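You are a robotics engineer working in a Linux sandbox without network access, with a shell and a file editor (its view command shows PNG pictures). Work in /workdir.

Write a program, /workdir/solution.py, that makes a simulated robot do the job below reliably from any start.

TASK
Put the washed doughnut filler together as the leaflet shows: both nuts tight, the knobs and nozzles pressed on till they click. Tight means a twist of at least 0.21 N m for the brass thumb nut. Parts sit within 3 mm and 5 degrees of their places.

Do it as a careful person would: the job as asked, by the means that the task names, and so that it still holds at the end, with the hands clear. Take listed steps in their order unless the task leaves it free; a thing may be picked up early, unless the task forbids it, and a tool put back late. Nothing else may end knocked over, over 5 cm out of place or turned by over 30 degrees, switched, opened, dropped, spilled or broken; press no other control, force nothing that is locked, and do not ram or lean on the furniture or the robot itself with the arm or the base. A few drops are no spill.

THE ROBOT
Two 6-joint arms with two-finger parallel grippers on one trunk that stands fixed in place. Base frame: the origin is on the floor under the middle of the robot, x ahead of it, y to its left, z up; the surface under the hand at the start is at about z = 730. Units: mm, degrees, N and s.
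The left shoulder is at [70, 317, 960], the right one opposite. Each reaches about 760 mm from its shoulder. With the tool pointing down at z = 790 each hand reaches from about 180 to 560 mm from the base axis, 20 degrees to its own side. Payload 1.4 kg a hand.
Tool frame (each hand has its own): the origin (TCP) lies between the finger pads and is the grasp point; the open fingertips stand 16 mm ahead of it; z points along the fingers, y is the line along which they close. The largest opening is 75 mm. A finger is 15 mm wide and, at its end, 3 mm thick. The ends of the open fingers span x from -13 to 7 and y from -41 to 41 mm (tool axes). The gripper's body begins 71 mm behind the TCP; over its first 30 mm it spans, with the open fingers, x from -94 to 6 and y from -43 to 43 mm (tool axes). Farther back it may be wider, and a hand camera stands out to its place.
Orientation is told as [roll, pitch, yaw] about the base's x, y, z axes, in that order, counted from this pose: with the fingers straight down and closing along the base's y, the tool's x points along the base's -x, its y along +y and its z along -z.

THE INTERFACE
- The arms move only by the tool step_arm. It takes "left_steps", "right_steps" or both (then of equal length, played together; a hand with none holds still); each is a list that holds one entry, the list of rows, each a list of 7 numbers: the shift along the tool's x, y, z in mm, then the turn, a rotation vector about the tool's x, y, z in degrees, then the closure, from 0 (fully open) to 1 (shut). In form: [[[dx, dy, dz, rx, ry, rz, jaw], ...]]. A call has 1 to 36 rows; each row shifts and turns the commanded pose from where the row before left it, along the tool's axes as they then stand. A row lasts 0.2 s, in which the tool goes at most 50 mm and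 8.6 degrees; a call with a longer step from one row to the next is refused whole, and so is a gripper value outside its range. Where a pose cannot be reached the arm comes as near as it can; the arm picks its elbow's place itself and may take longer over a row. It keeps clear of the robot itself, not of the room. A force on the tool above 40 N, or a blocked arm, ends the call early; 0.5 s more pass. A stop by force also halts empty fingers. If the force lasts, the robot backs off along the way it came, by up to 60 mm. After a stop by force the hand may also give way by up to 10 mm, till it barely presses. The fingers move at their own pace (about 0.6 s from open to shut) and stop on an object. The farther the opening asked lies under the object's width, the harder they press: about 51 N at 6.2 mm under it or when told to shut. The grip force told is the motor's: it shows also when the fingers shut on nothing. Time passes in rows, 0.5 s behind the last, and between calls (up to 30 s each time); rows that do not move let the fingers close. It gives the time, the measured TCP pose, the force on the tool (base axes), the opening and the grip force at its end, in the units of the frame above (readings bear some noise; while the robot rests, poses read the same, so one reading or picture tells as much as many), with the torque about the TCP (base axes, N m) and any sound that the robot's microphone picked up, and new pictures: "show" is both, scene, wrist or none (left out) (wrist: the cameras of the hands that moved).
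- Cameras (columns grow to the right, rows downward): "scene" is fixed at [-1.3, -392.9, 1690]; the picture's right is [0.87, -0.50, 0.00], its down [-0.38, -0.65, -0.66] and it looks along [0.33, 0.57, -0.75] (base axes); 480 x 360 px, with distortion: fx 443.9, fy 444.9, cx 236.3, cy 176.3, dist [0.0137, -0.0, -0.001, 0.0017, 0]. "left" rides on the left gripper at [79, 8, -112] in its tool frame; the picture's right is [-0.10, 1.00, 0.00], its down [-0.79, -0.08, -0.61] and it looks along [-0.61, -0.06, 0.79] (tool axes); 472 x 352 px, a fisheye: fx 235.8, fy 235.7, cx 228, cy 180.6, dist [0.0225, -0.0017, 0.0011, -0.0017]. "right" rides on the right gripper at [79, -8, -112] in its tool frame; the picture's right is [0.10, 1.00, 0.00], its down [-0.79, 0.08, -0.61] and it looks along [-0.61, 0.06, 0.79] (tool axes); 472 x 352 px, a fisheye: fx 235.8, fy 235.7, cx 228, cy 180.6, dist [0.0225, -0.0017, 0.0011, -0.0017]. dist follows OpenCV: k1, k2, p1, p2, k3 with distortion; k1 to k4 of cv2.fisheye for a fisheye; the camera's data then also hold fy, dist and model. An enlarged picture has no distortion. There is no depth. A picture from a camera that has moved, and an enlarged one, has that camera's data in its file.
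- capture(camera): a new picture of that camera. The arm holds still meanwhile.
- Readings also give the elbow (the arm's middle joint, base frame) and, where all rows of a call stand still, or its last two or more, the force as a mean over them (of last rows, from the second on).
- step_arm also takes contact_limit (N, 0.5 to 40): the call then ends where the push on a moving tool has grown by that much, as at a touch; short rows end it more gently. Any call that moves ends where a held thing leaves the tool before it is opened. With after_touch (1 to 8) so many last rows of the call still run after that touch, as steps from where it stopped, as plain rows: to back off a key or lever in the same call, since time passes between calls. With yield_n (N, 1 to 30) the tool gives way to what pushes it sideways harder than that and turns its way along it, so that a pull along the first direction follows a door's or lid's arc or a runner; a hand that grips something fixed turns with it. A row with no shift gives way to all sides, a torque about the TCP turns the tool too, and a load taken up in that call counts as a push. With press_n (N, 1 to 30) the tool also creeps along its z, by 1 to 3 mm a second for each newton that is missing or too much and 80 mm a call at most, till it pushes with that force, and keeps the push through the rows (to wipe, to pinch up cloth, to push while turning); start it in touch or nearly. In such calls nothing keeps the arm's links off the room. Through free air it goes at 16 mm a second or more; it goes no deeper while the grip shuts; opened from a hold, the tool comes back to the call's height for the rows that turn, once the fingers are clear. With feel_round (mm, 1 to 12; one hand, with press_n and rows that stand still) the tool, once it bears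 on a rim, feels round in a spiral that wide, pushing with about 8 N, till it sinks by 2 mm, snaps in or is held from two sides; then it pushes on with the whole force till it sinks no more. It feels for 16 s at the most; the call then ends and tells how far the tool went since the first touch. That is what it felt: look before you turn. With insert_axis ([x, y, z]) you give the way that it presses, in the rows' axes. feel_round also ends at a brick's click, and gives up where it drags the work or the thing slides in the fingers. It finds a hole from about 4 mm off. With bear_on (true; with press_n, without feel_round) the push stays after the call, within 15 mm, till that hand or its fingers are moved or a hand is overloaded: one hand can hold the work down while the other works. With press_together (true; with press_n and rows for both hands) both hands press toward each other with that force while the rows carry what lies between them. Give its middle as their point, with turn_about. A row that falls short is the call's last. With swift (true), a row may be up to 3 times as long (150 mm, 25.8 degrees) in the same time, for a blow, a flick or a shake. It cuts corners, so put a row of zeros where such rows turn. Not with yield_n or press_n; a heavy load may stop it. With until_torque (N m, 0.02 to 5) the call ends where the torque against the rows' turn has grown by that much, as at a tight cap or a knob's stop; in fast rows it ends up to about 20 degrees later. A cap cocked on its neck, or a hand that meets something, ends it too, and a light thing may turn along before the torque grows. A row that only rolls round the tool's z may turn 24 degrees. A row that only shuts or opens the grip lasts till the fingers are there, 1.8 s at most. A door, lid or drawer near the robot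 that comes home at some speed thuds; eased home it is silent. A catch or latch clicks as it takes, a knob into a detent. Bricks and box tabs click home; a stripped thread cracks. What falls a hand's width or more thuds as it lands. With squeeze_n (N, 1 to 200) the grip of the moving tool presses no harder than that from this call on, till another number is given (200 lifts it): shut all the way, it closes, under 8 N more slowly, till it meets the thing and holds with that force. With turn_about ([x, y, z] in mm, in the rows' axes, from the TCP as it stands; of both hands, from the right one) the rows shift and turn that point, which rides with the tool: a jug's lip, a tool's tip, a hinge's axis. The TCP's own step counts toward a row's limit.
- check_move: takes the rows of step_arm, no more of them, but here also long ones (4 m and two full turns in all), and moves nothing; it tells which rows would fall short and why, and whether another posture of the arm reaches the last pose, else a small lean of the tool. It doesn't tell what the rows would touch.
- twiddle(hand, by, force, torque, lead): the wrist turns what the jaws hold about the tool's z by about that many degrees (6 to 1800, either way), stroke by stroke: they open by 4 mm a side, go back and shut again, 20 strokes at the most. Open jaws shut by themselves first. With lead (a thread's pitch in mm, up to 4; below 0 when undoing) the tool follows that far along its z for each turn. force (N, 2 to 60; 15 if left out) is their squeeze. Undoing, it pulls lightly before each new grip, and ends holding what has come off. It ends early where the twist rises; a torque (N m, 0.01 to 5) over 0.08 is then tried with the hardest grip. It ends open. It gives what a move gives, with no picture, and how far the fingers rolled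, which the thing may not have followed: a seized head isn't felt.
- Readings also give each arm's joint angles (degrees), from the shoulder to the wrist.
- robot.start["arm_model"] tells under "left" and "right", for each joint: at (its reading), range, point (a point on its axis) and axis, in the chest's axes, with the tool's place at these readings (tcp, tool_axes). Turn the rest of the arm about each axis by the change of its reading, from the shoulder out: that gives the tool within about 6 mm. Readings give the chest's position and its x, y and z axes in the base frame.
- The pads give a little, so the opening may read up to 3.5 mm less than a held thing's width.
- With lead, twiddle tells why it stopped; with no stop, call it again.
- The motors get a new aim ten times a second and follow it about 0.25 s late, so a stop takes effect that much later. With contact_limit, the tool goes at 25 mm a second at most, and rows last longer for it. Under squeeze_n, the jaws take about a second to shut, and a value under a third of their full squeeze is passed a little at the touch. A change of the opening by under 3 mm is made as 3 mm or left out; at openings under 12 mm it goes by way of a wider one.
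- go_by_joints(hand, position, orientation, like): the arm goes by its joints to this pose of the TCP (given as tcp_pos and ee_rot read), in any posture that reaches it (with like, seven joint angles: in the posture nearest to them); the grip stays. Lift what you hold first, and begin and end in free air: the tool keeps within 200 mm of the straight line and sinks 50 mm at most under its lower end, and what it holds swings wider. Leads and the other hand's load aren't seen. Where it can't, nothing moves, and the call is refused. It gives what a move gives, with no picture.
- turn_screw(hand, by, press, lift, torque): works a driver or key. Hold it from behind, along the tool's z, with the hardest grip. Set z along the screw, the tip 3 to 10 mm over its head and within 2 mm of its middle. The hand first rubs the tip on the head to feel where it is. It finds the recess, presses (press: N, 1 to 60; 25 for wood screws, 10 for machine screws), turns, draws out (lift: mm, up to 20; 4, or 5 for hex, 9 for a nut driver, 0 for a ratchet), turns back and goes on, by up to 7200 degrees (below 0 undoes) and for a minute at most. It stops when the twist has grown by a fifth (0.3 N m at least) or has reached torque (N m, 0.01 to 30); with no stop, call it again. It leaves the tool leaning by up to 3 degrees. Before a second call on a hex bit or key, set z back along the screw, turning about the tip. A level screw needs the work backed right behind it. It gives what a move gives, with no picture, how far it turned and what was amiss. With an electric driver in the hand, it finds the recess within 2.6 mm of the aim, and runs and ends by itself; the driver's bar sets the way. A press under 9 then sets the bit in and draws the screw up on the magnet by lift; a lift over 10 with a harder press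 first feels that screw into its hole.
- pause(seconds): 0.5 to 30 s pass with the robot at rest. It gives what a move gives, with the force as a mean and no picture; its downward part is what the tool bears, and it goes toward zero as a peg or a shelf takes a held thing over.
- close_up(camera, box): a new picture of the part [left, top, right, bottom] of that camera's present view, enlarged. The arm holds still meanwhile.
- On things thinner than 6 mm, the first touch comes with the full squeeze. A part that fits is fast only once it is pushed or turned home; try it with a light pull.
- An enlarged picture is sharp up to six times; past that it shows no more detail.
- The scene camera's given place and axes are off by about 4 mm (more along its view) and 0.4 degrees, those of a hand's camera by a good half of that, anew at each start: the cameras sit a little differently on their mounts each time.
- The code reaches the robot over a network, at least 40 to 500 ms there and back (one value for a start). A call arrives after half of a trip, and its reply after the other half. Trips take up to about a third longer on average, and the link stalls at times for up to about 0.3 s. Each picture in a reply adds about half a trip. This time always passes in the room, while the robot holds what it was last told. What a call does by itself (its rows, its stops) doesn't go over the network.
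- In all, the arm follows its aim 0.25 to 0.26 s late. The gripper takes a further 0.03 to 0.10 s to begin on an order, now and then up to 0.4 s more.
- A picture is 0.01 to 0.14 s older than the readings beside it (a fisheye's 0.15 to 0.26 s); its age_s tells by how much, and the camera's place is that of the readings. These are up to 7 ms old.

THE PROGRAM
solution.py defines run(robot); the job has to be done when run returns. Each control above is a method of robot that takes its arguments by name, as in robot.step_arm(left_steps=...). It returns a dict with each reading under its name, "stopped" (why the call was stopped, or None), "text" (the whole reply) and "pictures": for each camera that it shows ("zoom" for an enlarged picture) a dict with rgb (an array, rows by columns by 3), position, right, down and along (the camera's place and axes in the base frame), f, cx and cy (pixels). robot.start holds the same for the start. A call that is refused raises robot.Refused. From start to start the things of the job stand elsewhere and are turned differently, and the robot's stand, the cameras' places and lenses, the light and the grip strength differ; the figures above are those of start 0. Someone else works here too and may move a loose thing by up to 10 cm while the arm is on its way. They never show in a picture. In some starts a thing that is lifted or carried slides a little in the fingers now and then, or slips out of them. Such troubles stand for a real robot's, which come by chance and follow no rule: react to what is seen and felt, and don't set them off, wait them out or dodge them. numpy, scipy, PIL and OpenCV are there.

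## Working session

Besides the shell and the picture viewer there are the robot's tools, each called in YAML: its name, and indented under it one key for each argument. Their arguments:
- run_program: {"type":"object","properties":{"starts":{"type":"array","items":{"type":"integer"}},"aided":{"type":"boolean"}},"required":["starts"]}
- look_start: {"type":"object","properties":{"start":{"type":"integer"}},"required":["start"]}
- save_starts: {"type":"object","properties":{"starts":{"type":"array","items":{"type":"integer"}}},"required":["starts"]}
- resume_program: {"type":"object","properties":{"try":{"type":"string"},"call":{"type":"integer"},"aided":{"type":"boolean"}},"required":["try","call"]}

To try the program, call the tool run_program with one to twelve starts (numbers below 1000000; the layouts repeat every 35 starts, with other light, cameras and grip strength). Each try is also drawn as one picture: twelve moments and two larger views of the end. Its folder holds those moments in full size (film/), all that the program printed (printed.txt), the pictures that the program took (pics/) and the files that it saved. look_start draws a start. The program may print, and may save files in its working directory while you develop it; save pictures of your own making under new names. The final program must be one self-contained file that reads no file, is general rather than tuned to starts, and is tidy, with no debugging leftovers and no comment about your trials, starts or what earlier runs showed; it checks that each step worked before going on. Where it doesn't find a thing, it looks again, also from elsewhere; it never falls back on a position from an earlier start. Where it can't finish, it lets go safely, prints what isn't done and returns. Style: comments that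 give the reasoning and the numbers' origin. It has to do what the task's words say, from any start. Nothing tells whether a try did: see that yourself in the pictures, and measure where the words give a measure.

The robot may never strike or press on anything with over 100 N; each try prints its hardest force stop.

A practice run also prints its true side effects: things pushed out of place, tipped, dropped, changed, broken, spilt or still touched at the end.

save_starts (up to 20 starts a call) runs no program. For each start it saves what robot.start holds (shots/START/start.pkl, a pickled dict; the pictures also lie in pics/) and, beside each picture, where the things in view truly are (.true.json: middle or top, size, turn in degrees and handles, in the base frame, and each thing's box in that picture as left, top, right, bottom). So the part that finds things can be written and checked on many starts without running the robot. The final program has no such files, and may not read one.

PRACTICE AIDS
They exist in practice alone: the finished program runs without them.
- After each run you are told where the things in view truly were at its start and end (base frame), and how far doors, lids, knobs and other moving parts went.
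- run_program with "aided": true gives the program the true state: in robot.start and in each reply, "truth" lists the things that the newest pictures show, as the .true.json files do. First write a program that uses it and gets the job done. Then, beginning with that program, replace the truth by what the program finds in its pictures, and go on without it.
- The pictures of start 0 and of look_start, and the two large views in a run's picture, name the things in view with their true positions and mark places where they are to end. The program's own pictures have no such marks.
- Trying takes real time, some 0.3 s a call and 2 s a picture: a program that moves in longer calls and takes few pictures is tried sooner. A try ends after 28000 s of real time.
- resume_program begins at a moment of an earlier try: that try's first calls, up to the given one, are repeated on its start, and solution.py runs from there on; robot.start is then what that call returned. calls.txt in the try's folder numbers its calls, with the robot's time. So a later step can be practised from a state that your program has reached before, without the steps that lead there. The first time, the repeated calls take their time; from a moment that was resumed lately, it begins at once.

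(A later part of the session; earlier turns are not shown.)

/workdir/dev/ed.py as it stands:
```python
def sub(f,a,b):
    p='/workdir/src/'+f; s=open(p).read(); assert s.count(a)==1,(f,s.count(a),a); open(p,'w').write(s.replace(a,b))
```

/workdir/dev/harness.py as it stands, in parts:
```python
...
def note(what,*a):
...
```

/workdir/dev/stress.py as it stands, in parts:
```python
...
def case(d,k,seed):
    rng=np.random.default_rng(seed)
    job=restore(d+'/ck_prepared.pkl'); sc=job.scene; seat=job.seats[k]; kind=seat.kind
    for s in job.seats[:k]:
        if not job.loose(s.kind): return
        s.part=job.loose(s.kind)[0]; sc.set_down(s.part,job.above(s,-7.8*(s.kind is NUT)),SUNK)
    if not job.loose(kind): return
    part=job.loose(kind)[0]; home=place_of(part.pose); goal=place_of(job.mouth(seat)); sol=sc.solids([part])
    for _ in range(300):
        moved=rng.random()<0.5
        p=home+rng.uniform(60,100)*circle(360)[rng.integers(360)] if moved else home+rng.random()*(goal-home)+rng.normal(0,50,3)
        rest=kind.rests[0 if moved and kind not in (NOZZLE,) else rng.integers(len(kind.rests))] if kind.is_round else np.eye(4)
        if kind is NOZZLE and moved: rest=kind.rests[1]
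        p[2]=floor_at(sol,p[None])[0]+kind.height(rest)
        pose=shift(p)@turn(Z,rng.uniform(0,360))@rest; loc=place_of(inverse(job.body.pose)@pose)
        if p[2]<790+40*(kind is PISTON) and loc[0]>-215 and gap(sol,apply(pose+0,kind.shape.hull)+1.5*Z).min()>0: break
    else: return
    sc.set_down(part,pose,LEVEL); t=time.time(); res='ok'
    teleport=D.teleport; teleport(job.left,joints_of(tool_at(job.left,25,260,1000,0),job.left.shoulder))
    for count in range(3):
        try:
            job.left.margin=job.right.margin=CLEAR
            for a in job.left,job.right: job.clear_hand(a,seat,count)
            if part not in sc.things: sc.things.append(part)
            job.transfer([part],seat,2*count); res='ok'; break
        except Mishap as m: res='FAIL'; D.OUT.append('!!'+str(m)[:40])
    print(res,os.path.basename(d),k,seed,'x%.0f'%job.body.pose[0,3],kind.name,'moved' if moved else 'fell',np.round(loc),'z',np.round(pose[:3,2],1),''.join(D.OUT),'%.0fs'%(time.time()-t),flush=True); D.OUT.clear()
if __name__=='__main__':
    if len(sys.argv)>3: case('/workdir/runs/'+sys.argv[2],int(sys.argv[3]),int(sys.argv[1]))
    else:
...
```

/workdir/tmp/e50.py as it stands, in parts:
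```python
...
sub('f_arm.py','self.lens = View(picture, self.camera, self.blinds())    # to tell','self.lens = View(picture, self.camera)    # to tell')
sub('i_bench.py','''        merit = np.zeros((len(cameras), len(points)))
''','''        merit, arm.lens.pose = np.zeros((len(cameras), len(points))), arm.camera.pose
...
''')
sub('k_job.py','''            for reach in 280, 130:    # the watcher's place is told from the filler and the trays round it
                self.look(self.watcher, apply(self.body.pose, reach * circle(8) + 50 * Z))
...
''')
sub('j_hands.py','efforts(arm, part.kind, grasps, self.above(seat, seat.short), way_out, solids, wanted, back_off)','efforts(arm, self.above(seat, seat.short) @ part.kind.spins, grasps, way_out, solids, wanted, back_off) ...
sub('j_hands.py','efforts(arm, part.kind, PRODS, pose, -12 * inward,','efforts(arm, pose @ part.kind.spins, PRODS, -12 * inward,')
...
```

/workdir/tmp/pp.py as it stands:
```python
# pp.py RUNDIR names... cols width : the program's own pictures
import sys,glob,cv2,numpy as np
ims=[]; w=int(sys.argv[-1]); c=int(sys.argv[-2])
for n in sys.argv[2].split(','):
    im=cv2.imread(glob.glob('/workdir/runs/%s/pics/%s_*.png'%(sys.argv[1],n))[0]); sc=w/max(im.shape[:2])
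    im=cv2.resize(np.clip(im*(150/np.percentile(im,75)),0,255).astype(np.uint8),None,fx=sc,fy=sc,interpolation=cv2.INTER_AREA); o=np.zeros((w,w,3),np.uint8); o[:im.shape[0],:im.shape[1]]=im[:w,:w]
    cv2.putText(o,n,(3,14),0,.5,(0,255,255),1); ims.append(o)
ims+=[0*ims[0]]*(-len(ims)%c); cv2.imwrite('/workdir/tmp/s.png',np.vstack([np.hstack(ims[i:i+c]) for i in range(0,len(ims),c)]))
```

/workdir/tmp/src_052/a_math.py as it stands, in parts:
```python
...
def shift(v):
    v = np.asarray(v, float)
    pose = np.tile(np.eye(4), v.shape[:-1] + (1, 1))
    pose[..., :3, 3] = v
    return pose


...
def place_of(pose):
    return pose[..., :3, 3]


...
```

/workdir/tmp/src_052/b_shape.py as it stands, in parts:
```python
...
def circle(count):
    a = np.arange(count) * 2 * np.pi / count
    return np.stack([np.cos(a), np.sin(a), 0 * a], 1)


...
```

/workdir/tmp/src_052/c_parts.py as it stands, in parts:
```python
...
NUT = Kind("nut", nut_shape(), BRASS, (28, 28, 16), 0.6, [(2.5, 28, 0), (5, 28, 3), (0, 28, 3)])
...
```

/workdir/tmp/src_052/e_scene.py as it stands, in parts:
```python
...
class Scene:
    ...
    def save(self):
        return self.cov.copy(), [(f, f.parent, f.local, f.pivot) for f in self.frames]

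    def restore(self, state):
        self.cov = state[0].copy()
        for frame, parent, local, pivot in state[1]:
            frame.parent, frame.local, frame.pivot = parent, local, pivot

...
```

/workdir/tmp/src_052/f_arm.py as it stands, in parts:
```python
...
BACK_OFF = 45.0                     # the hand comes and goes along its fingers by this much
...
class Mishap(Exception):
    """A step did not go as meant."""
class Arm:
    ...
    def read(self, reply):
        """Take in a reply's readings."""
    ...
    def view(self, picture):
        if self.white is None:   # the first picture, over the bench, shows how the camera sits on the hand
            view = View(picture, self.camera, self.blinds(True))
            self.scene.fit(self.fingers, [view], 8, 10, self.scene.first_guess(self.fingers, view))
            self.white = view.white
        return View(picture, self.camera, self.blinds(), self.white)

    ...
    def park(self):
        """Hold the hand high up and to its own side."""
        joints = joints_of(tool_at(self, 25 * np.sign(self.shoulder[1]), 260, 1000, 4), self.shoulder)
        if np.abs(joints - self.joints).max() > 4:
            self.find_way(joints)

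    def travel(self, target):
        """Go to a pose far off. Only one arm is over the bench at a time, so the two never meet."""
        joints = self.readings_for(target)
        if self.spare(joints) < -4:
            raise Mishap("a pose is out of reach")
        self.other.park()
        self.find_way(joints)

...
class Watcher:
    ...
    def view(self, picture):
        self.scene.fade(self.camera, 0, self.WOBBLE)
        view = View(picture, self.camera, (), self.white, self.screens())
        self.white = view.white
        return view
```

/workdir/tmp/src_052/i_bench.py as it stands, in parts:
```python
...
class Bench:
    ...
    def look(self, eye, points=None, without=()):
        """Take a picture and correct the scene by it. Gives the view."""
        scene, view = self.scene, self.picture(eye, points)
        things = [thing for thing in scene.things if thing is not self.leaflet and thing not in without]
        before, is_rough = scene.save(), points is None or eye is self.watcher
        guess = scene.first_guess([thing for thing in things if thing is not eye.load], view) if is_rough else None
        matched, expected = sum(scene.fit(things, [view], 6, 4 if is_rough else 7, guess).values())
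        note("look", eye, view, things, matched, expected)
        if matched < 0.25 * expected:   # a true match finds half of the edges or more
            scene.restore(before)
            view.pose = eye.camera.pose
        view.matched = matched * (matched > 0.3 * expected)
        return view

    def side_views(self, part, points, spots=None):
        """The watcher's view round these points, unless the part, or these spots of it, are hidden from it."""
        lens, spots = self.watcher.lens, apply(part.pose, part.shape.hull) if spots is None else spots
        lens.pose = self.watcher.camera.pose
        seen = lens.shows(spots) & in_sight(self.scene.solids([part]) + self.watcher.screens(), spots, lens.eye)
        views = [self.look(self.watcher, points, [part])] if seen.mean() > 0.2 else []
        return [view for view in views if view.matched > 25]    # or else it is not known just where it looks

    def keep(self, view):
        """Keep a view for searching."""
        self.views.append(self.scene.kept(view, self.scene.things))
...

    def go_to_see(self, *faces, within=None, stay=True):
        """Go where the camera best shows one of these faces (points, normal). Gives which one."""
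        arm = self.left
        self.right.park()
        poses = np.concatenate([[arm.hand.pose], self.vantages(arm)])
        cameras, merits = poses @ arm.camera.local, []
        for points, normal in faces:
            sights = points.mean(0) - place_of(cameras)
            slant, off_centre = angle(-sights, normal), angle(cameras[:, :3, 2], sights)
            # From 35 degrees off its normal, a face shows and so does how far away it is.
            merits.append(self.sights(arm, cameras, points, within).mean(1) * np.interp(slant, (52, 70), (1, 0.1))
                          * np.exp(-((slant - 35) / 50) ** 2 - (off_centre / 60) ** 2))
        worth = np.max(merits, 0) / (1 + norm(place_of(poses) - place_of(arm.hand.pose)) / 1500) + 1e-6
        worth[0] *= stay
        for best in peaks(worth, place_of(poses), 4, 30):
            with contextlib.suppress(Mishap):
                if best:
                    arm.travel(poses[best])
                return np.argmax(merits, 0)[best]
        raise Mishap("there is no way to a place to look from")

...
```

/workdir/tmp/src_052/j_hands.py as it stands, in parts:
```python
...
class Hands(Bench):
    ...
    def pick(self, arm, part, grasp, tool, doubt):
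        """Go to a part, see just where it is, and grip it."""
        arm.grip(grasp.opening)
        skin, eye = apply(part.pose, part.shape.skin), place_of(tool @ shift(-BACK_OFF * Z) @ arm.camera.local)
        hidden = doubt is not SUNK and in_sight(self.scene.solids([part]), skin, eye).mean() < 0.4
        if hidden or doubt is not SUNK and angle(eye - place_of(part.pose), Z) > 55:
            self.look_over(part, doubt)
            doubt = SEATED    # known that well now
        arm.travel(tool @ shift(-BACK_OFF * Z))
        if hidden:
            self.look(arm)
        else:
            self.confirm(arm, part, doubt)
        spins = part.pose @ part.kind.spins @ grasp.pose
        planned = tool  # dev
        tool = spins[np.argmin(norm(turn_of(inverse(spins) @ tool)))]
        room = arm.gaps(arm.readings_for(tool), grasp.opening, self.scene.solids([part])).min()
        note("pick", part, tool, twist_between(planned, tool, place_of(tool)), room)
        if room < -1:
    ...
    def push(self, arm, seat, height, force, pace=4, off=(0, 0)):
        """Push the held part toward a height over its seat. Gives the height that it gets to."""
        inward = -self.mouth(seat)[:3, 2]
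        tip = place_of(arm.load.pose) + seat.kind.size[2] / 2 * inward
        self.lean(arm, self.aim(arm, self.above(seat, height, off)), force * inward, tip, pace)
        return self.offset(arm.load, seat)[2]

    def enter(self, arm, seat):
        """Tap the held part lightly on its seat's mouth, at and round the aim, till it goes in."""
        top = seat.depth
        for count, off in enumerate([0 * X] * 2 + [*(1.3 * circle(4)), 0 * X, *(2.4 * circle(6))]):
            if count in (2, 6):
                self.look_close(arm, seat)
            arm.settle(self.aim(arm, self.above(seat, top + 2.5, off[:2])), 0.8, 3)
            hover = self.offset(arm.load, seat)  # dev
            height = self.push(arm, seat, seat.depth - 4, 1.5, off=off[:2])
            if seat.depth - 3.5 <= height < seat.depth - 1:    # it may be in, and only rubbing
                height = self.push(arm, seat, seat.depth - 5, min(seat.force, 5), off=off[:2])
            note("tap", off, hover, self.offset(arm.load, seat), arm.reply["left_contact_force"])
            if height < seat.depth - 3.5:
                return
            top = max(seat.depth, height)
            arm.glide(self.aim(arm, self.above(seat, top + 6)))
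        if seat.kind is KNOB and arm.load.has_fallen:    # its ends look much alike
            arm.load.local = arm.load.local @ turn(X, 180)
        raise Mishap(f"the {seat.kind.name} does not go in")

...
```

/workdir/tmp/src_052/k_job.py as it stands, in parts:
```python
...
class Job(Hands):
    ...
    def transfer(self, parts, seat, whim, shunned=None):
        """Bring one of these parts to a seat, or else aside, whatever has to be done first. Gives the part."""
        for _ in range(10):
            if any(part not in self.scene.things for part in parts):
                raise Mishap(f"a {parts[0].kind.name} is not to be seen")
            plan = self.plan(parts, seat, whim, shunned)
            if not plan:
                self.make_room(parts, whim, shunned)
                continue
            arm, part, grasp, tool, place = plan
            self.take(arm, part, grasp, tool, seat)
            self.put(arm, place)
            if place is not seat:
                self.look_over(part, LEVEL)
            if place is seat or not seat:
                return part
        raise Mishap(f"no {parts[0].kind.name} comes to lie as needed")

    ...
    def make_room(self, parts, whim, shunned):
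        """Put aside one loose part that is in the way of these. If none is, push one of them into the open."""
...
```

View /workdir/tmp/s.png

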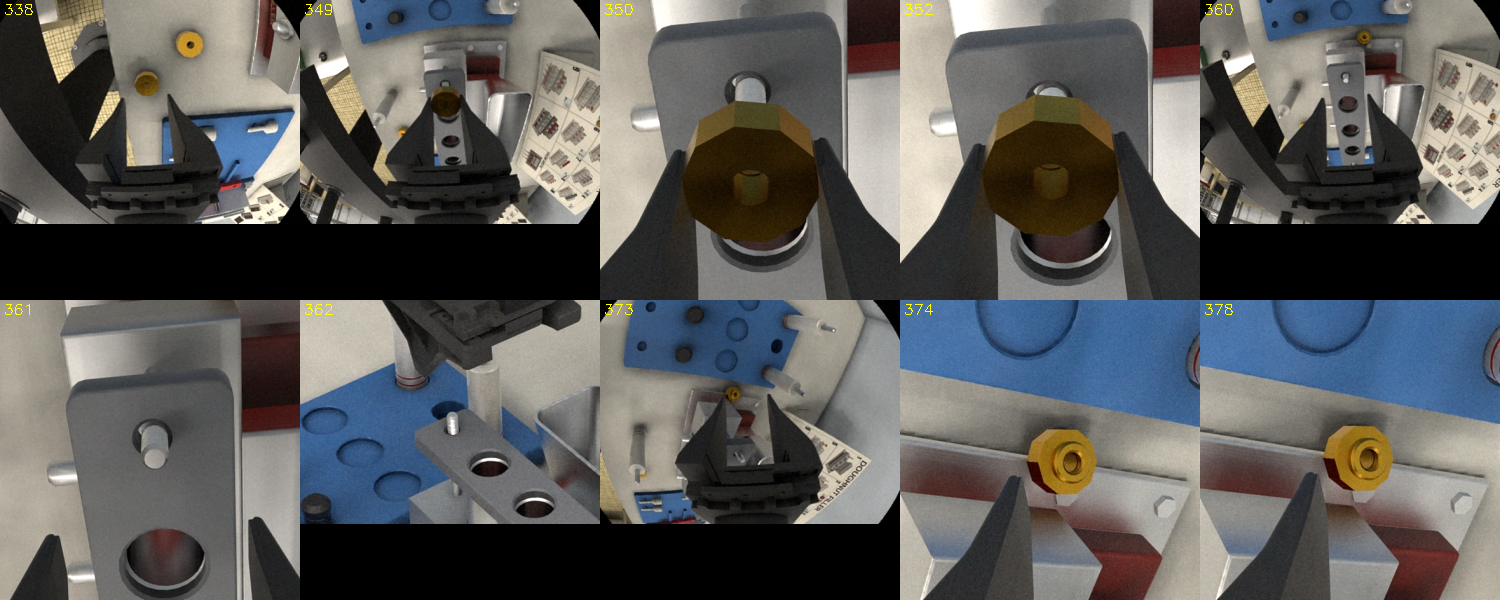

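```bash
cd /workdir; ls runs/051_start329/pics | grep png | awk -F_ '$1>=421 && $1<=700' | sed 's/.png//;s/left/l/;s/zoom/z/' | tr '\n' ' '; awk '$1>=420 && $1<=560 {printf "%s:%d:%s ", $1,$2,substr($4,1,2)}' runs/051_start329/calls.txt
```

```text
425_l 426_z 427_z 429_z 430_z 438_l 439_z 440_z 443_l 452_l 453_z 456_l 461_l 462_z 465_l 474_l 475_z 479_l 484_l 485_z 488_l 493_l 494_z 498_l 503_l 504_z 507_l 512_l 513_z 516_l 517_z 518_z 528_l 533_l 534_z 536_l 542_l 543_z 545_l 546_z 547_z 549_z 550_z 561_l 567_l 568_z 570_l 572_l 574_l 576_l 578_l 580_l 581_z 583_l 584_z 585_l 586_z 590_l 594_l 595_z 598_l 602_l 603_z 607_l 611_l 612_z 615_l 619_l 620_z 623_l 628_l 629_z 632_l 637_l 638_z 641_l 646_l 647_z 651_l 658_l 659_z 662_l 666_l 667_z 670_l 672_l 674_l 676_l 678_l 679_z 681_l 682_z 685_l 691_l 692_z 696_l 700_l 420:776:ca 421:778:st 422:780:st 423:781:st 424:786:st 425:788:st 426:797:st 427:802:st 428:802:ca 429:802:cl 430:818:st 431:822:st 432:822:ca 433:825:st 434:830:st 435:832:st 436:837:st 437:837:ca 438:837:cl 439:839:st 440:844:st 441:844:ca 442:846:st 443:848:st 444:853:st 445:855:st 446:856:ca 447:856:cl 448:872:st 449:875:st 450:875:ca 451:877:st 452:879:st 453:884:st 454:886:st 455:887:ca 456:887:cl 457:890:st 458:894:st 459:894:ca 460:896:st 461:901:st 462:903:st 463:907:st 464:907:ca 465:908:cl 466:915:st 467:917:st 468:917:ca 469:918:cl 470:918:cl 471:921:st 472:923:st 473:924:st 474:926:st 475:927:st 476:928:st 477:930:st 478:935:st 479:935:ca 480:937:st 481:942:st 482:944:st 483:949:st 484:950:ca 485:950:cl 486:955:st 487:956:ca 488:958:st 489:963:st 490:965:st 491:970:st 492:970:ca 493:970:cl 494:975:st 495:976:ca 496:976:cl 497:976:cl 498:978:st 499:979:cl 500:979:cl 501:981:st 502:983:st 503:985:st 504:987:st 505:988:st 506:989:st 507:991:st 508:993:st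 509:1007:st 510:1010:st 511:1010:ca 512:1012:st 513:1017:st 514:1019:st 515:1025:st 516:1025:ca 517:1025:cl 518:1047:st 519:1047:ca 520:1050:st 521:1051:ca 522:1056:st 523:1056:ca 524:1059:st 525:1059:ca 526:1062:st 527:1062:ca 528:1067:st 529:1068:ca 530:1068:cl 531:1072:st 532:1072:ca 533:1072:cl 534:1073:ca 535:1073:cl 536:1095:st 537:1099:st 538:1099:ca 539:1101:st 540:1106:st 541:1108:st 542:1109:ca 543:1109:cl 544:1122:st 545:1125:st 546:1125:ca 547:1127:st 548:1132:st 549:1134:st 550:1135:ca 551:1135:cl 552:1150:st 553:1154:st 554:1155:ca 555:1156:st 556:1161:st 557:1163:st 558:1164:ca 559:1164:cl 560:1177:st 
```

```bash
cd /workdir; python tmp/pp.py 051_start329 438,443,452,461,474,484,493,503,512,533,542,567,580,594,602,611,619,628,637,646 5 300; python - <<'EOF'
import cv2,numpy as np
im=cv2.imread('/workdir/tmp/s.png'); cv2.imwrite('/workdir/tmp/s.png',np.vstack([im[i*300:i*300+224] for i in range(4)]))
EOF
```

```text
(no output)
```

View /workdir/tmp/s.png

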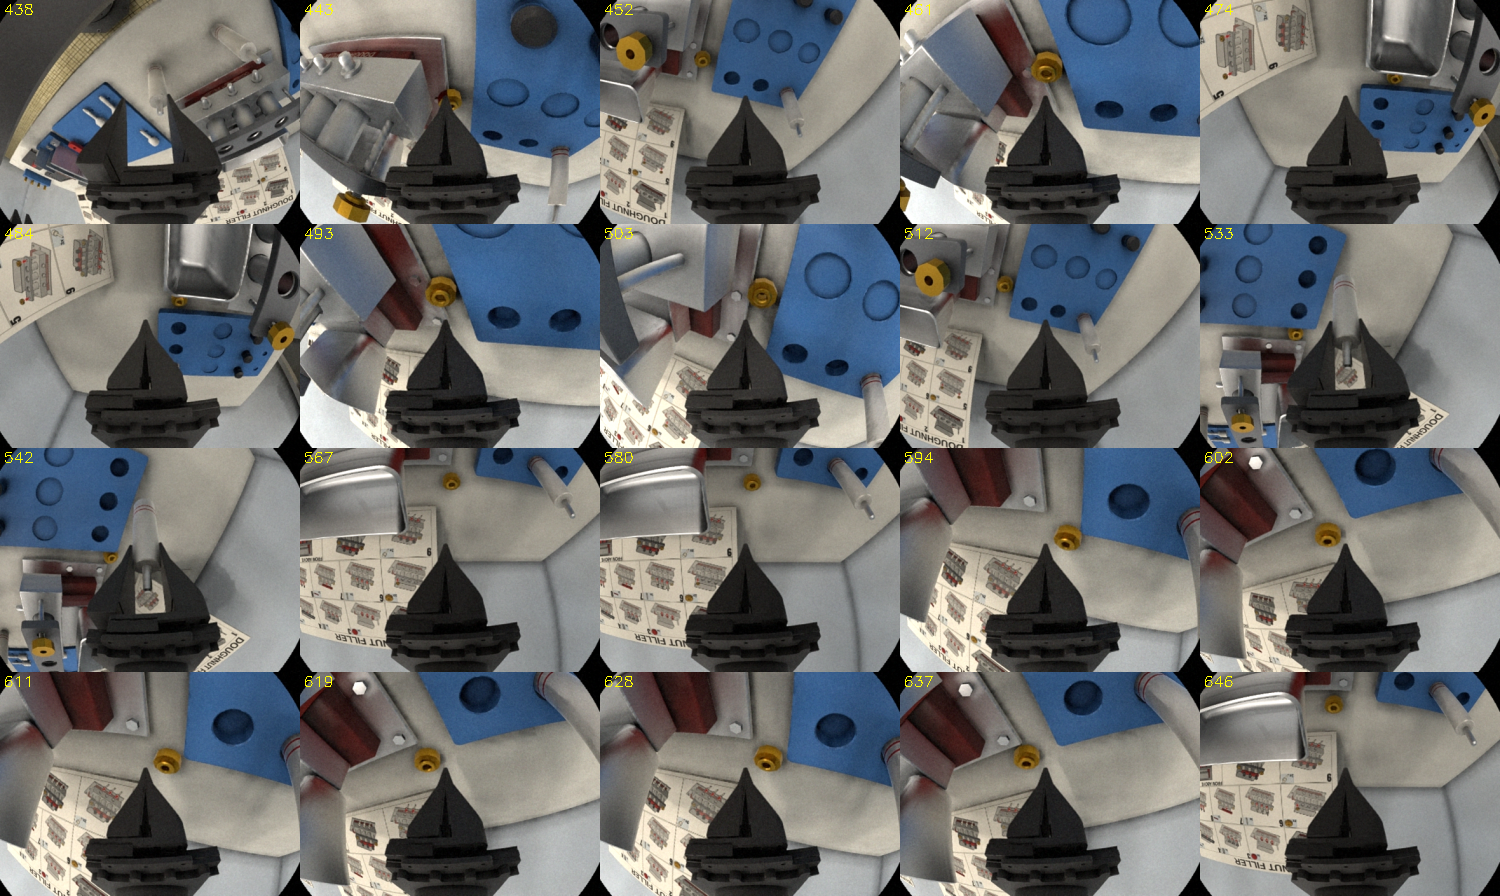

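```bash
cd /workdir; cat > solution.py <<'EOF'
import numpy as np
from PIL import Image
def show(tag,r):
    print(tag,{k:r.get(k) for k in('left_tcp_pos','left_ee_rot','left_grip_width','left_contact_force')})
    for t in r.get('truth',[]):
        if 'nut' in str(t.get('name')) or 'plate' in str(t.get('name')): print('   ',{k:v for k,v in t.items() if k!='box'})
def run(robot):
    show('start',robot.start)
    r=robot.close_up(camera='left',box=[178,70,278,190]); show('hand',r)
    r=robot.capture(camera='scene'); show('scene',r)
    r=robot.close_up(camera='scene',box=[185,110,245,170]); show('side',r)
EOF
```

```text
(no output)
```

resume_program:
  try: "051_start329"
  call: 317
  aided: true

```text
start 329: the program ran to its end; ended at 555 s after 3 calls; force stops 0; side effects: filler nut2 is still touched; picture: runs/053_start329/film.png
truly, at the start (base frame, mm): red valve ball middle [616.0, 538.0, 739.0], turned 84.0 degrees; steel barrel middle [599.0, 419.0, 760.0], turned 7.0 degrees; white piston middle [512.0, 581.0, 796.0], turned -88.0 degrees; red valve ball middle [233.0, 565.0, 739.0], turned 36.0 degrees; steel barrel middle [355.0, 408.0, 760.0], turned -143.0 degrees; white piston middle [514.0, 527.0, 796.0], turned -88.0 degrees; red valve ball middle [229.0, 278.0, 739.0], turned 151.0 degrees; steel barrel middle [476.0, 666.0, 760.0], turned 34.0 degrees; white piston middle [515.0, 472.0, 796.0], turned -88.0 degrees; grey clamp plate middle [394.0, -77.0, 760.0], turned -1.0 degrees; red press bar middle [392.0, -145.0, 760.0], turned -1.0 degrees; black knob middle [347.0, 577.0, 763.0], turned -88.0 degrees; white nozzle middle [302.0, -1.0, 750.0], turned -91.0 degrees; black knob middle [349.0, 522.0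, 762.0], turned -88.0 degrees; white nozzle middle [303.0, 54.0, 750.0], turned -91.0 degrees; black knob middle [350.0, 467.0, 762.0], turned -88.0 degrees
truly, at the end (base frame, mm): steel barrel middle [425.0, 330.0, 827.0], turned -37.0 degrees; white piston middle [512.0, 581.0, 796.0], turned -88.0 degrees; red valve ball middle [425.0, 276.0, 786.0], turned 141.0 degrees; steel barrel middle [424.0, 275.0, 827.0], turned 127.0 degrees; white piston middle [295.0, 305.0, 790.0], turned -150.0 degrees; red valve ball middle [425.0, 331.0, 786.0], turned -30.0 degrees; steel barrel middle [424.0, 220.0, 827.0], turned 34.0 degrees; white piston middle [515.0, 472.0, 796.0], turned -88.0 degrees; grey clamp plate middle [424.0, 275.0, 859.0], turned 90.0 degrees; red press bar middle [392.0, -145.0, 760.0], turned -1.0 degrees; black knob middle [347.0, 577.0, 763.0], turned -88.0 degrees; white nozzle middle [302.0, -1.0, 750.0], turned -91.0 degrees; black knob middle [349.0, 522.0, 762.0], turned -88.0 degrees; white nozzle middle [303.0, 54.0, 750.0], turned -91.0 degrees; black knob middle [350.0, 467.0, 762.0], turned -88.0 degrees; white nozzle middle [438.0, 51.0, 750.0], turned -91.0 degrees
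start {'left_tcp_pos': [423.1, 376.3, 896.4], 'left_ee_rot': [-0.5, 0.8, -89.1], 'left_grip_width': 27.6, 'left_contact_force': [0.3, 0.7, 6.6]}
    {'name': 'grey clamp plate', 'centre': [424.0, 275.0, 859.0], 'size': [236.0, 50.0, 12.0], 'yaw': 90.0, 'tilt': 0, 'foot_top_z': [853.0, 865.0]}
hand {'left_tcp_pos': None, 'left_ee_rot': None, 'left_grip_width': None, 'left_contact_force': None}
    {'name': 'grey clamp plate', 'centre': [424.0, 275.0, 859.0], 'size': [236.0, 50.0, 12.0], 'yaw': 90.0, 'tilt': 0, 'foot_top_z': [853.0, 865.0]}
scene {'left_tcp_pos': None, 'left_ee_rot': None, 'left_grip_width': None, 'left_contact_force': None}
    {'name': 'grey clamp plate', 'centre': [424.0, 275.0, 859.0], 'size': [236.0, 50.0, 12.0], 'yaw': 90.0, 'tilt': 0, 'foot_top_z': [853.0, 865.0]}
side {'left_tcp_pos': None, 'left_ee_rot': None, 'left_grip_width': None, 'left_contact_force': None}
    {'name': 'grey clamp plate', 'centre': [424.0, 275.0, 859.0], 'size': [236.0, 50.0, 12.0], 'yaw': 90.0, 'tilt': 0, 'foot_top_z': [853.0, 865.0]}
```

```bash
cd /workdir; cp tmp/solution_051.py solution.py; ls runs/053_start329/pics | tail -8; n=$(ls runs/053_start329/pics | grep png | tail -3 | cut -c1-3 | tr '\n' ',' | sed 's/,$//'); python tmp/pp.py 053_start329 $n 3 450
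```

```text
358_zoom.json
358_zoom.png
359_scene.json
359_scene.png
360_zoom.json
360_zoom.png
```

View /workdir/tmp/s.png

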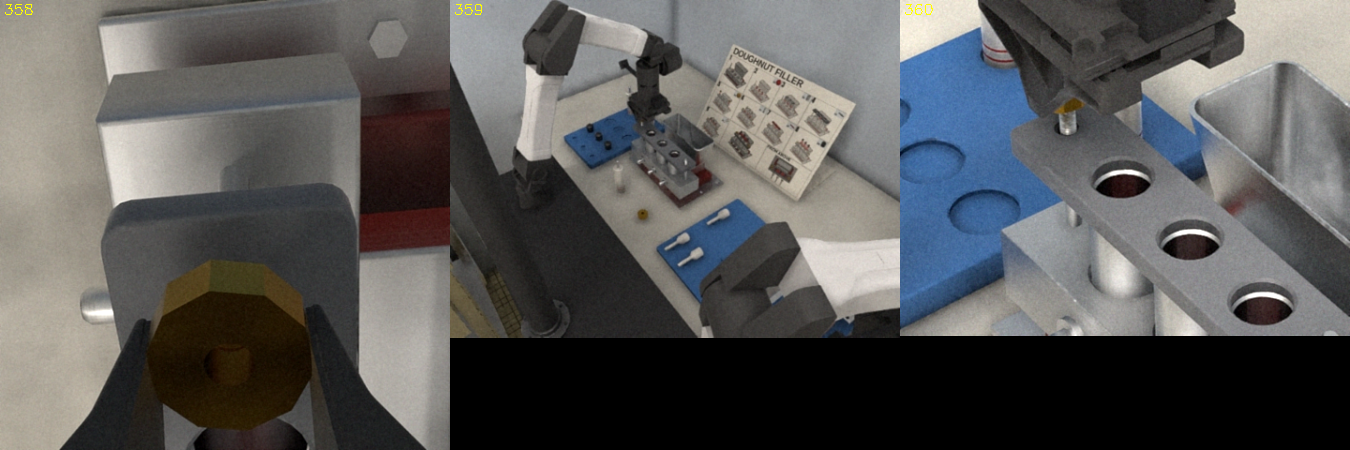

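```bash
cd /workdir; cat > tmp/taps.py <<'EOF'
import glob,re,collections,numpy as np
out=collections.defaultdict(list)
for f in sorted(glob.glob('runs/04[4-9]_*/dev.log')+glob.glob('runs/05*/dev.log')):
    kind=None; taps=[]; slides=[]
    for l in open(f):
        w=l.split()
        if len(w)<5: continue
        if w[4]=='STEP': kind=w[-1]; taps=[]; slides=[]
        if w[4]=='plan': taps=[]; slides=[]
        if w[4]=='tap': taps.append(float(re.findall(r'\[([^\]]*)\]',l)[2].split()[2]))
        if w[4]=='slide': slides.append(float(re.findall(r'\[([^\]]*)\]',l)[0].split()[2]))
        if w[4]=='placed' and taps: out[kind].append((taps,slides[-1] if slides else np.nan,float(re.findall(r'\[([^\]]*)\]',l)[0].split()[2]),f[5:-8])); taps=[]
        if w[4]=='MISHAP' and taps: print('MISHAP',kind,f[5:-8],w[0],np.round(taps,1),np.round(slides,1),' '.join(w[5:])); taps=[]
for k,v in out.items():
    last=np.array([t[0][-1] for t in v]); s=np.array([t[1] for t in v]); miss=np.array([x for t in v for x in t[0][:-1]])
    print(k,len(v),'last tap',np.percentile(last,[0,5,50,95,100]).round(1),'slide',np.nanpercentile(s,[0,2,50,98,100]).round(1),'missed',len(miss),np.percentile(miss,[0,5,50,95,100]).round(1) if len(miss) else '')
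for t in out['nut']:
    if t[1]>1.5 or len(t[0])>1: print(np.round(t[0],1),t[1:])
EOF
python tmp/taps.py; grep -n "^NUT\|^def nut\|NUT =" -A8 src/c_parts.py | head -40
```

```text
MISHAP nozzle 046_start24 1075 [14.2 14.  13.2 12.9] [7.6 7.6 6.2] stopped in row 5 (left hand): the held thing left the tool; the commanded pose is now the measured one
MISHAP nozzle 046_start25 865 [12.5] [11.8  7.7  7.7] the nozzle sticks on its way in
MISHAP nozzle 046_start25 901 [9.9] [7.4 4.6] the nozzle is not where it was
MISHAP nut 046_start26 318 [4.3] [3.8 3.3] the nut is not where it was
MISHAP nozzle 046_start26 989 [13.3 13.2 13.4 13.1 16.6 13.2 13.2 13.8 13.4 18.6 13.1 15.2 13.4] [] the nozzle does not go in
MISHAP nozzle 046_start78 806 [11.3] [9.4 6.5] the nozzle sticks on its way in
MISHAP nut 046_start83 280 [4.4] [3.9 3.8] the nut is not where it was
MISHAP nozzle 046_start83 832 [13.9 14.2 14.  16.1 18.6 13.9 15.9 14.4 14.2 17.9 16.7 17.3 14.1] [] the nozzle does not go in
MISHAP nozzle 049_start25 909 [12.4] [9.6 4.7 4.6] the nozzle sticks on its way in
MISHAP nut 049_start28 523 [4.1] [3.8 3.6] the nut is not where it was
MISHAP nut 049_start35 307 [3.2] [2.8 2.7] the nut is not where it was
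MISHAP nozzle 049_start35 894 [11.5] [10.2  5.   5. ] the nozzle sticks on its way in
barrel 115 last tap [-0.9  0.2  1.5  3.1  3.8] slide [-3.1 -2.8 -0.7  1.4  2.4] missed 8 [4.5 4.6 5.2 6.5 6.8]
plate 36 last tap [20.  20.1 22.5 25.3 25.5] slide [-3.6 -2.4 -0.4  0.8  0.8] missed 7 [26.1 26.1 26.3 26.6 26.7]
nut 69 last tap [-0.6  0.   1.2  3.6  4. ] slide [-12.3  -3.7  -0.3   1.    1.2] missed 18 [4.5 4.9 5.8 6.6 7.3]
piston 95 last tap [51.1 55.3 57.  58.7 59.6] slide [-4.5 -2.5  0.3  2.   4.4] missed 11 [62.8 62.9 63.3 67.1 67.4]
bar 31 last tap [13.9 14.2 15.7 17.3 17.6] slide [-4.3 -2.6 -0.2  5.7  6. ] missed 0 
knob 92 last tap [1.8 2.9 4.2 6.3 7.9] slide [-1.4 -0.5  1.9  3.6  3.7] missed 29 [ 8.   9.7 12.2 13.6 13.7]
nozzle 83 last tap [ 9.4 10.8 11.5 12.5 12.8] slide [2.3 2.8 4.1 5.3 5.8] missed 3 [13.6 13.7 13.8 14.2 14.2]
[5.6 4. ] (-0.84, -1.06, '046_start109')
[7.3 1.5] (0.28, 1.68, '046_start20')
[5.1 5.1 1.5] (-1.74, -0.27, '046_start22')
[5.5 5.3 5.  0.7] (-1.46, -2.14, '046_start24')
[ 6.5  6.1  4.5  6.1  6.3 -0.4] (-0.54, -0.72, '046_start25')
[6.3 6.4 0.3] (-0.24, 0.92, '046_start26')
[ 5.3  5.4 -0.6] (-1.01, 0.28, '049_start26')
[6.1 5.9 3.3] (-0.43, 0.09, '049_start28')
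102:def nut_shape():
103-    shape = Shape(3)
104-    shape.lathe([(14.4, -3, 14.4, 8), (8, -8, 8, -3)], [(14.4, 8), (14.4, -3), (7.5, -8)])
105-    for side in 1, -1:
106-        shape.ring(8 * side * Z, 4.4, face=side)
107-    return shape
108-
109-
110-def piston_shape():
--
172:NUT = Kind("nut", nut_shape(), BRASS, (28, 28, 16), 0.6, [(2.5, 28, 0), (5, 28, 3), (0, 28, 3)])
173-PISTON = Kind("piston", piston_shape(), GREY, (27, 27, 119), 0.7, [(24, 27, 0), (0, 27, 1)])
174-KNOB = Kind("knob", knob_shape(), BLACK, (24, 24, 25), 0.1, [(3, 24, 0)])
175-NOZZLE = Kind("nozzle", nozzle_shape(), GREY, (22, 22, 70), 0.1,
176-              [(-22, 22, 0), (4, 7.8, 0.5), (24, 7.8, 1), (27, 7.8, 1.2), (30, 7.8, 2)],
177-              lying=99.8)    # on the bench it rests on its cup and its tip
178-PLATE = Kind("plate", slab_shape(50, 236, [(y, 14.4) for y in ROW] + [(y, 4.8) for y in STUDS]),
179-             GREY, (50, 236, 12), 2.5, [(0, 50, 0), (12, 50, 1), (-12, 50, 1)], False)
180-BAR = Kind("bar", slab_shape(26, 150, [(y, 4.8) for y in ROW]),
```

```bash
cd /workdir; cat > tmp/e1.py <<'EOF'
import sys; sys.path.insert(0,'dev')
from ed import sub
sub('j_hands.py','''        top = seat.depth
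        for count''','''        # A nut's countersunk mouth may rest on the stud's round tip 5 mm down, and fall off it again.
        top, deep = seat.depth, seat.depth - (5.8 if seat.kind is NUT else 3.5)
        for count''')
sub('j_hands.py','''            height = self.push(arm, seat, seat.depth - 4, 1.5, off=off[:2])
            if seat.depth - 3.5 <= height < seat.depth - 1:    # it may be in, and only rubbing
                height = self.push(arm, seat, seat.depth - 5, min(seat.force, 5), off=off[:2])
''','''            height = self.push(arm, seat, deep - 0.5, 1.5, off=off[:2])
            if deep <= height < deep + 2.5:    # it may be in, and only rubbing
                height = self.push(arm, seat, deep - (3 if seat.kind is NUT else 1.5), min(seat.force, 5), off=off[:2])
''')
sub('j_hands.py','''            if height < seat.depth - 3.5:
                return
''','''            if height < deep:
                return
''')
sub('k_job.py','''        for _ in range(10):
            if any(part not in self.scene.things for part in parts):
                raise Mishap(f"a {parts[0].kind.name} is not to be seen")
            plan = self.plan(parts, seat, whim, shunned)
            if not plan:
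                self.make_room(parts, whim, shunned)
                continue
''','''        moved = set()
        for _ in range(10):
            if any(part not in self.scene.things for part in parts):
                raise Mishap(f"a {parts[0].kind.name} is not to be seen")
            plan = self.plan(parts, seat, whim, shunned)
            if not plan and seat and set(parts) - moved:    # out in the open there are more ways to take it
                plan = self.plan([part for part in parts if part not in moved], None, whim)
                moved.update(plan[1:2] if plan else ())
            if not plan:
                self.make_room(parts, whim, shunned)
                continue
''')
sub('i_bench.py','''        matched, expected = sum(scene.fit(things, [view], 6, 4 if is_rough else 7, guess).values())
        note("look", eye, view, things, matched, expected)
        if matched < 0.25 * expected:   # a true match finds half of the edges or more
''','''        matched, expected = sum(scene.fit(things, [view], 6, 4 if is_rough else 7, guess).values())
        # A true match finds half of the edges or more. Short of that, the fit starts again from errors drawn at random.
        for _ in range(16 * (points is None and expected > 150)):
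            if matched > 0.42 * expected:
                break
            first = scene.save()
            scene.restore(before)
            drawn = self.chance.multivariate_normal(guess, 0.2 * scene.cov, check_valid="ignore", method="eigh")
            again = sum(scene.fit(things, [view], 9, 10, drawn).values())
            note("again", matched / expected, again[0] / (again[1] + 1), again[1])
            if again[0] > 0.45 * max(again[1], 0.8 * expected):
                matched, expected = again
            else:
                scene.restore(first)
                view.pose = eye.camera.pose
        note("look", eye, view, things, matched, expected)
        if matched < 0.25 * expected:
''')
sub('i_bench.py','''    def go_to_see(self, *faces, within=None, stay=True):
        """Go where the camera best shows one of these faces (points, normal). Gives which one."""
        arm = self.left
        self.right.park()
''','''    def go_to_see(self, *faces, within=None, stay=True, arm=None):
        """Go where the (left) camera best shows one of these faces (points, normal). Gives which one."""
        arm = arm or self.left
        arm.other.park()
''')
sub('j_hands.py','''        arm.travel(tool @ shift(-BACK_OFF * Z))
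        if hidden:
''','''        if arm is self.right:    # it seldom works, so it first learns its own errors from wide views
            for spot in place_of(self.flat_tray.pose), place_of(part.pose):
                self.go_to_see((spot + 30 * Z + 20 * circle(5), Z), arm=arm, stay=False)
                self.look(arm)
        arm.travel(tool @ shift(-BACK_OFF * Z))
        if hidden:
''')
EOF
python tmp/e1.py; grep -n "def tool_at" -A12 src/f_arm.py; grep -n "ROOM\|STAND" src/c_parts.py; grep -n "def room_shape" -A16 src/c_parts.py; cat dev/dry.py | head -60
```

```text
90:def tool_at(arm, azimuth, radius, height, tilt, yaw=0.0):
91-    """A pose told round the arm's shoulder: tilt leans the fingertips away from it."""
92-    place = shift(np.stack(np.broadcast_arrays(radius, 0, height), -1))
93-    return shift(arm.shoulder * [1, 1, 0]) @ turn(Z, azimuth) @ place @ turn(Y, -tilt) @ turn(Z, yaw) @ DOWN
94-
95-
96-class Mishap(Exception):
97-    """A step did not go as meant."""
98-
99-
100-class Arm:
101-    # What is left of the readings' error once the joints' offsets are known. It changes over
102-    # some 100 mm of travel.
168:BODY, LEAFLET, ROOM, STAND = body_shape(), leaflet_shape(), room_shape(), stand_shape()
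62:def room_shape():
63-    """What stands round the body, which is bolted to the bench: bench, walls, the other kit."""
64-    shape = Shape(12)
65-    shape.box((-500, 500), (-1100, 560), (-300, 0))    # the hand is not to go under its level either
66-    shape.line((-225, -450, 0), (-225, 520, 0))
67-    shape.box((-800, 500), (525, 600), (-40, 800))
68-    shape.box((480, 530), (-1100, 560), (-40, 800))
69-    shape.box((-180, 400), (-1000, -465), (0, 25))
70-    shape.box((-150, 400), (-1000, -480), (0, 90))
71-    return shape
72-
73-
74-def stand_shape():
75-    """The robot's own stand, in the base frame: as large as check_move takes it to be."""
76-    shape = Shape()
77-    shape.box((-150, 167), (-440, 440), (763, 860))
78-    shape.lathe([(35, 860, 35, 1700)])
"""Dry run of the geometry (plans and travels) from a checkpoint. dry.py RUNGLOB [ck] [-v]"""
import sys; sys.path.insert(0,'/workdir/dev')
import harness as H
from harness import *
V='-v' in sys.argv; OUT=[]; GEN=[]
def teleport(arm,j):
    arm.joints=arm.aims=np.array(j)
    for link,m in zip(arm.links,LINKS@turn(AXES,arm.joints)): link.motion=m
def follow(self,corners,pace,**o): teleport(self,corners[-1])
def grip(self,opening,squeeze=200): self.jaw=1-opening/75; self.opening=opening
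Arm.follow=follow; Arm.grip=grip; Arm.steer=lambda *a,**k:None; Arm.settle=lambda s,t,*a:s.glide(t)
def pick(self,arm,part,grasp,tool,doubt):
    arm.grip(grasp.opening); arm.travel(tool@shift(-BACK_OFF*Z)); arm.glide(tool); arm.grip(grasp.width)
    arm.load,part.grasp=part,grasp; self.scene.reset(part,arm.hand,inverse(grasp.pose),IN_HAND)
def down(self,arm,seat): arm.glide(self.aim(arm,self.above(seat,seat.short)))
def again(self,parts,holes=()):
    for p in parts:
        if p.parent and p not in self.scene.things: self.scene.things.append(p)
Job.pick=pick; Job.look_close=lambda *a:1; Job.confirm=Job.look=Job.enter=Job.click=lambda *a,**k:None; Job.slide=down; Job.push=lambda s,a,seat,*x:down(s,a,seat); Job.find_again=again
def nt(what,*a):
    if what=='plan': OUT.append('%.0f%s%s'%(a[2],'r' if a[0]=='right' else '','>' if a[1] else ''))
    if what=='room': OUT.append('[room %s]'%' '.join('%d%s'%(n,p.kind.name) for n,p in a[0]))
    if what=='push': OUT.append('[%s %s %d]'%(a[0][:3],'%.0f'%a[1],a[2]))
    if what=='travel': GEN.append(a)
    if V and what!='inhand': print('   ',what,*[fmt(x) for x in a])
H.note=nt
def dry(job):
    sc=job.scene; last=None; arm=job.left
    for seat in job.seats:
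        if seat.part: continue
        OUT.append(' '+(seat.kind.name[:3]+':' if seat.kind is not last else '')); last=seat.kind
        job.left.margin=job.right.margin=CLEAR
        try:
            if not job.loose(seat.kind): raise Mishap('none')
            part=job.transfer(job.loose(seat.kind),seat,0)
            if seat.kind is NOZZLE:
                inward=-job.mouth(seat)[:3,2]; costs,tools=efforts(arm,part.pose@NOZZLE.spins,PRODS,-12*inward,sc.solids([part]))
                if not np.isfinite(costs.min()): raise Mishap('prod')
                arm.grip(0); arm.travel(shift(-12*inward)@tools[costs.argmin()]@shift(-25*Z))
        except Mishap as m:
            OUT.append('!!'+str(m)[:30]); part=job.left.load or (job.loose(seat.kind) or [None])[0]
            if part: OUT.append(str(np.round(place_of(inverse(job.body.pose)@part.pose))))
            job.left.load=job.right.load=None; teleport(job.left,joints_of(tool_at(job.left,25,260,1000,0),job.left.shoulder))
        if part: sc.set_down(part,job.above(seat,-7.8*(seat.kind is NUT)),SUNK); seat.part=part
    g=np.array(GEN); txt=''.join(OUT)+' | gen %.1f max %d len %.0f'%(g[:,0].mean(),g[:,0].max(),g[:,1].mean()); OUT.clear(); GEN.clear(); return txt
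if __name__=='__main__':
    a=[x for x in sys.argv[1:] if x!='-v']
    for d in sorted(glob.glob('/workdir/runs/'+a[0])):
        p=d+'/ck_%s.pkl'%(a[1] if len(a)>1 else 'prepared')
        if os.path.exists(p):
            t=time.time(); job=restore(p); print(os.path.basename(d),'x%.0f'%job.body.pose[0,3],dry(job),'%.0fs'%(time.time()-t),flush=True)
```

```bash
cd /workdir; python tmp/rl.py 052_start318 s07 2>&1 | tail -2; (timeout 520 python dev/stress.py 901 400 > tmp/st1.txt 2>&1 &) ; timeout 520 python dev/stress.py 902 400 > tmp/st2.txt 2>&1; sleep 2; cat tmp/st1.txt tmp/st2.txt | cut -d' ' -f1 | sort | uniq -c; grep -h -e ^FAIL -e '!!' tmp/st1.txt tmp/st2.txt | cut -c1-260
```

```text
                           ^^^^
AssertionError: ('capture', 'go_by_joints')
     23 ok
```

```bash
cd /workdir; cat tmp/st1.txt tmp/st2.txt | cut -c1-200; top -bn1 | head -12
```

```text
ok 046_start22 13 564589 x423 knob moved [-113.  170.   33.] z [0. 0. 1.] 0 1s
ok 049_start30 1 351916 x434 ball fell [-175.   65.   10.] z [0. 0. 1.] 1 0s
ok 049_start25 3 824191 x387 barrel moved [-206.   19.   30.] z [0. 0. 1.] 9r>0 3s
ok 049_start30 1 796120 x434 ball moved [-147.  124.   10.] z [0. 0. 1.] 1 0s
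ok 046_start22 11 121583 x423 piston moved [170. 147.  60.] z [0. 0. 1.] 3 1s
ok 039_start16 11 602345 x424 piston moved [111. 275.  80.] z [0. 0. 1.] 3 1s
ok 049_start24 2 903279 x419 ball moved [-114.  -34.   10.] z [0. 0. 1.] 1 1s
ok 046_start78 13 680186 x352 knob fell [-92. 221.  33.] z [-0.  0. -1.] 12>3 3s
ok 049_start31 10 346951 x476 piston fell [ 13. 194.  80.] z [0. 0. 1.] 3 1s
ok 049_start26 6 148661 x472 plate moved [  58. -324.   18.] z [0. 0. 1.] [room ]3 0s
ok 046_start21 14 79043 x431 knob moved [-101.  390.   13.] z [0. 0. 1.] 0 0s
ok 039_start12 16 396599 x416 nozzle fell [-68. -35.  35.] z [0. 0. 1.] 7 2s
ok 049_start25 2 916615 x387 ball moved [-76. 106.  10.] z [0. 0. 1.] 1 1s
ok 049_start30 2 664883 x434 ball fell [-128.  -10.   10.] z [0. 0. 1.] 1 0s
ok 040_start40 5 399345 x415 barrel fell [-118.   -9.   18.] z [-0.2  1.   0. ] 2 1s
ok 049_start26 5 346619 x472 barrel moved [-141.  111.   30.] z [0. 0. 1.] 0 1s
ok 046_start83 3 378655 x417 barrel moved [-91. 131.  30.] z [0. 0. 1.] 0 1s
ok 040_start73 9 787733 x480 piston moved [ 32. 308.  80.] z [0. 0. 1.] 3 0s
ok 040_start15 16 345984 x414 nozzle moved [-115. -346.   20.] z [ 0.8  0.6 -0.2] 2 1s
ok 040_start40 13 305961 x415 knob moved [ -5. 249.  33.] z [0. 0. 1.] 0 0s
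ok 039_start16 16 433039 x424 nozzle fell [-77. -76.  35.] z [0. 0. 1.] 6 2s
ok 049_start32 18 433695 x420 nozzle fell [  72. -161.   35.] z [0. 0. 1.] 6>3 7s
ok 049_start25 14 100788 x387 knob moved [-136.  249.   33.] z [0. 0. 1.] 0 0s
top - 22:20:59 up 16:15,  0 users,  load average: 1.73, 1.66, 0.98
Tasks: 80 total, 1 running, 79 sleep, 0 d-sleep, 0 stopped, 0 zombie
%Cpu(s):  0.0 us,  2.3 sy,  0.0 ni, 88.6 id,  2.3 wa,  0.0 hi,  0.0 si,  6.8 st 
MiB Mem :   3984.7 total,   3356.8 free,    424.8 used,    499.2 buff/cache     
MiB Swap:      0.0 total,      0.0 free,      0.0 used.   3560.0 avail Mem 

  PID USER      PR  NI    VIRT    RES    SHR S  %CPU  %MEM     TIME+ COMMAND
    1 root      10 -10   67356  15304  10076 S   0.0   0.4   7:41.79 process_a+
    2 root      20   0       0      0      0 S   0.0   0.0   0:00.02 kthreadd
    3 root      20   0       0      0      0 S   0.0   0.0   0:00.00 pool_work+
    4 root       0 -20       0      0      0 I   0.0   0.0   0:00.00 kworker/R+
    5 root       0 -20       0      0      0 I   0.0   0.0   0:00.00 kworker/R+
```

```bash
cd /workdir; python - <<'EOF'
s=open('dev/stress.py').read()
s=s.replace("    for count in range(3):\n        try:","    signal.alarm(int(os.environ.get('T',30)))\n    for count in range(3):\n        try:")
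s=s.replace("        except Mishap as m: res='FAIL'; D.OUT.append('!!'+str(m)[:40])\n","        except Mishap as m: res='FAIL'; D.OUT.append('!!'+str(m)[:40])\n        except Slow: res='SLOW'; D.OUT.append(' @'+'/'.join(f.name for f in traceback.extract_tb(sys.exc_info()[2])[1:5])); break\n    signal.alarm(0)\n")
s=s.replace("best={}\n","import signal\nclass Slow(Exception): pass\ndef slow(*a): raise Slow\nsignal.signal(signal.SIGALRM,slow)\nbest={}\n")
open('dev/stress.py','w').write(s)
EOF
(timeout 280 python dev/stress.py 901 400 > tmp/st1.txt 2>&1 &) ; timeout 280 python dev/stress.py 902 400 > tmp/st2.txt 2>&1; sleep 2; cat tmp/st1.txt tmp/st2.txt | cut -d' ' -f1 | sort | uniq -c; grep -h -e ^FAIL -e '!!' -e ^SLOW tmp/st1.txt tmp/st2.txt | cut -c1-260
```

```text
      2 FAIL
      5 SLOW
    159 ok
SLOW 046_start78 16 992682 x352 nozzle fell [-113. -307.   46.] z [0. 0. 1.] 4> @transfer/make_room/taking/efforts 30s
SLOW 049_start29 16 722552 x372 nozzle fell [-118.  -95.    9.] z [-0.2 -1.  -0.2] 4> @transfer/make_room/taking/efforts 30s
FAIL 048_start44 6 170120 x418 plate moved [  91. -381.   43.] z [0. 0. 1.] [room ][room ][tip inf 180][pis inf 180][pis inf 180][pis inf 180]!!the plate lies where it cannot be got at[room ][room ][tip inf 180][pis inf 180][pis inf 180][pis inf 180]!!the plat
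SLOW 049_start35 16 258813 x372 nozzle fell [ -83. -280.   47.] z [0. 0. 1.] 4>[room ] @transfer/plan/seat_efforts/efforts 30s
FAIL 040_start73 1 338204 x480 ball moved [270. 306.  10.] z [0. 0. 1.] [room ][room ][tip inf 180][pis inf 180][pis inf 180][pis inf 180]!!the ball lies where it cannot be got at[room ][room ][tip inf 180][pis inf 180][pis inf 180][pis inf 180]!!the ball lies
SLOW 049_start25 17 496414 x387 nozzle fell [-132. -129.   35.] z [0. 0. 1.] 4>[room ] @transfer/plan/taking/efforts 30s
SLOW 046_start22 2 764326 x423 ball fell [-37.   2.  16.] z [0. 0. 1.] [room ][room ][tip 6 80][tip inf 180][pis inf 180][pis inf 180][pis inf 180]!!the ball lies where it cannot be got at[room ][room ][tip inf 180] @transfer/make_room/sweep/take_poker 30s
```

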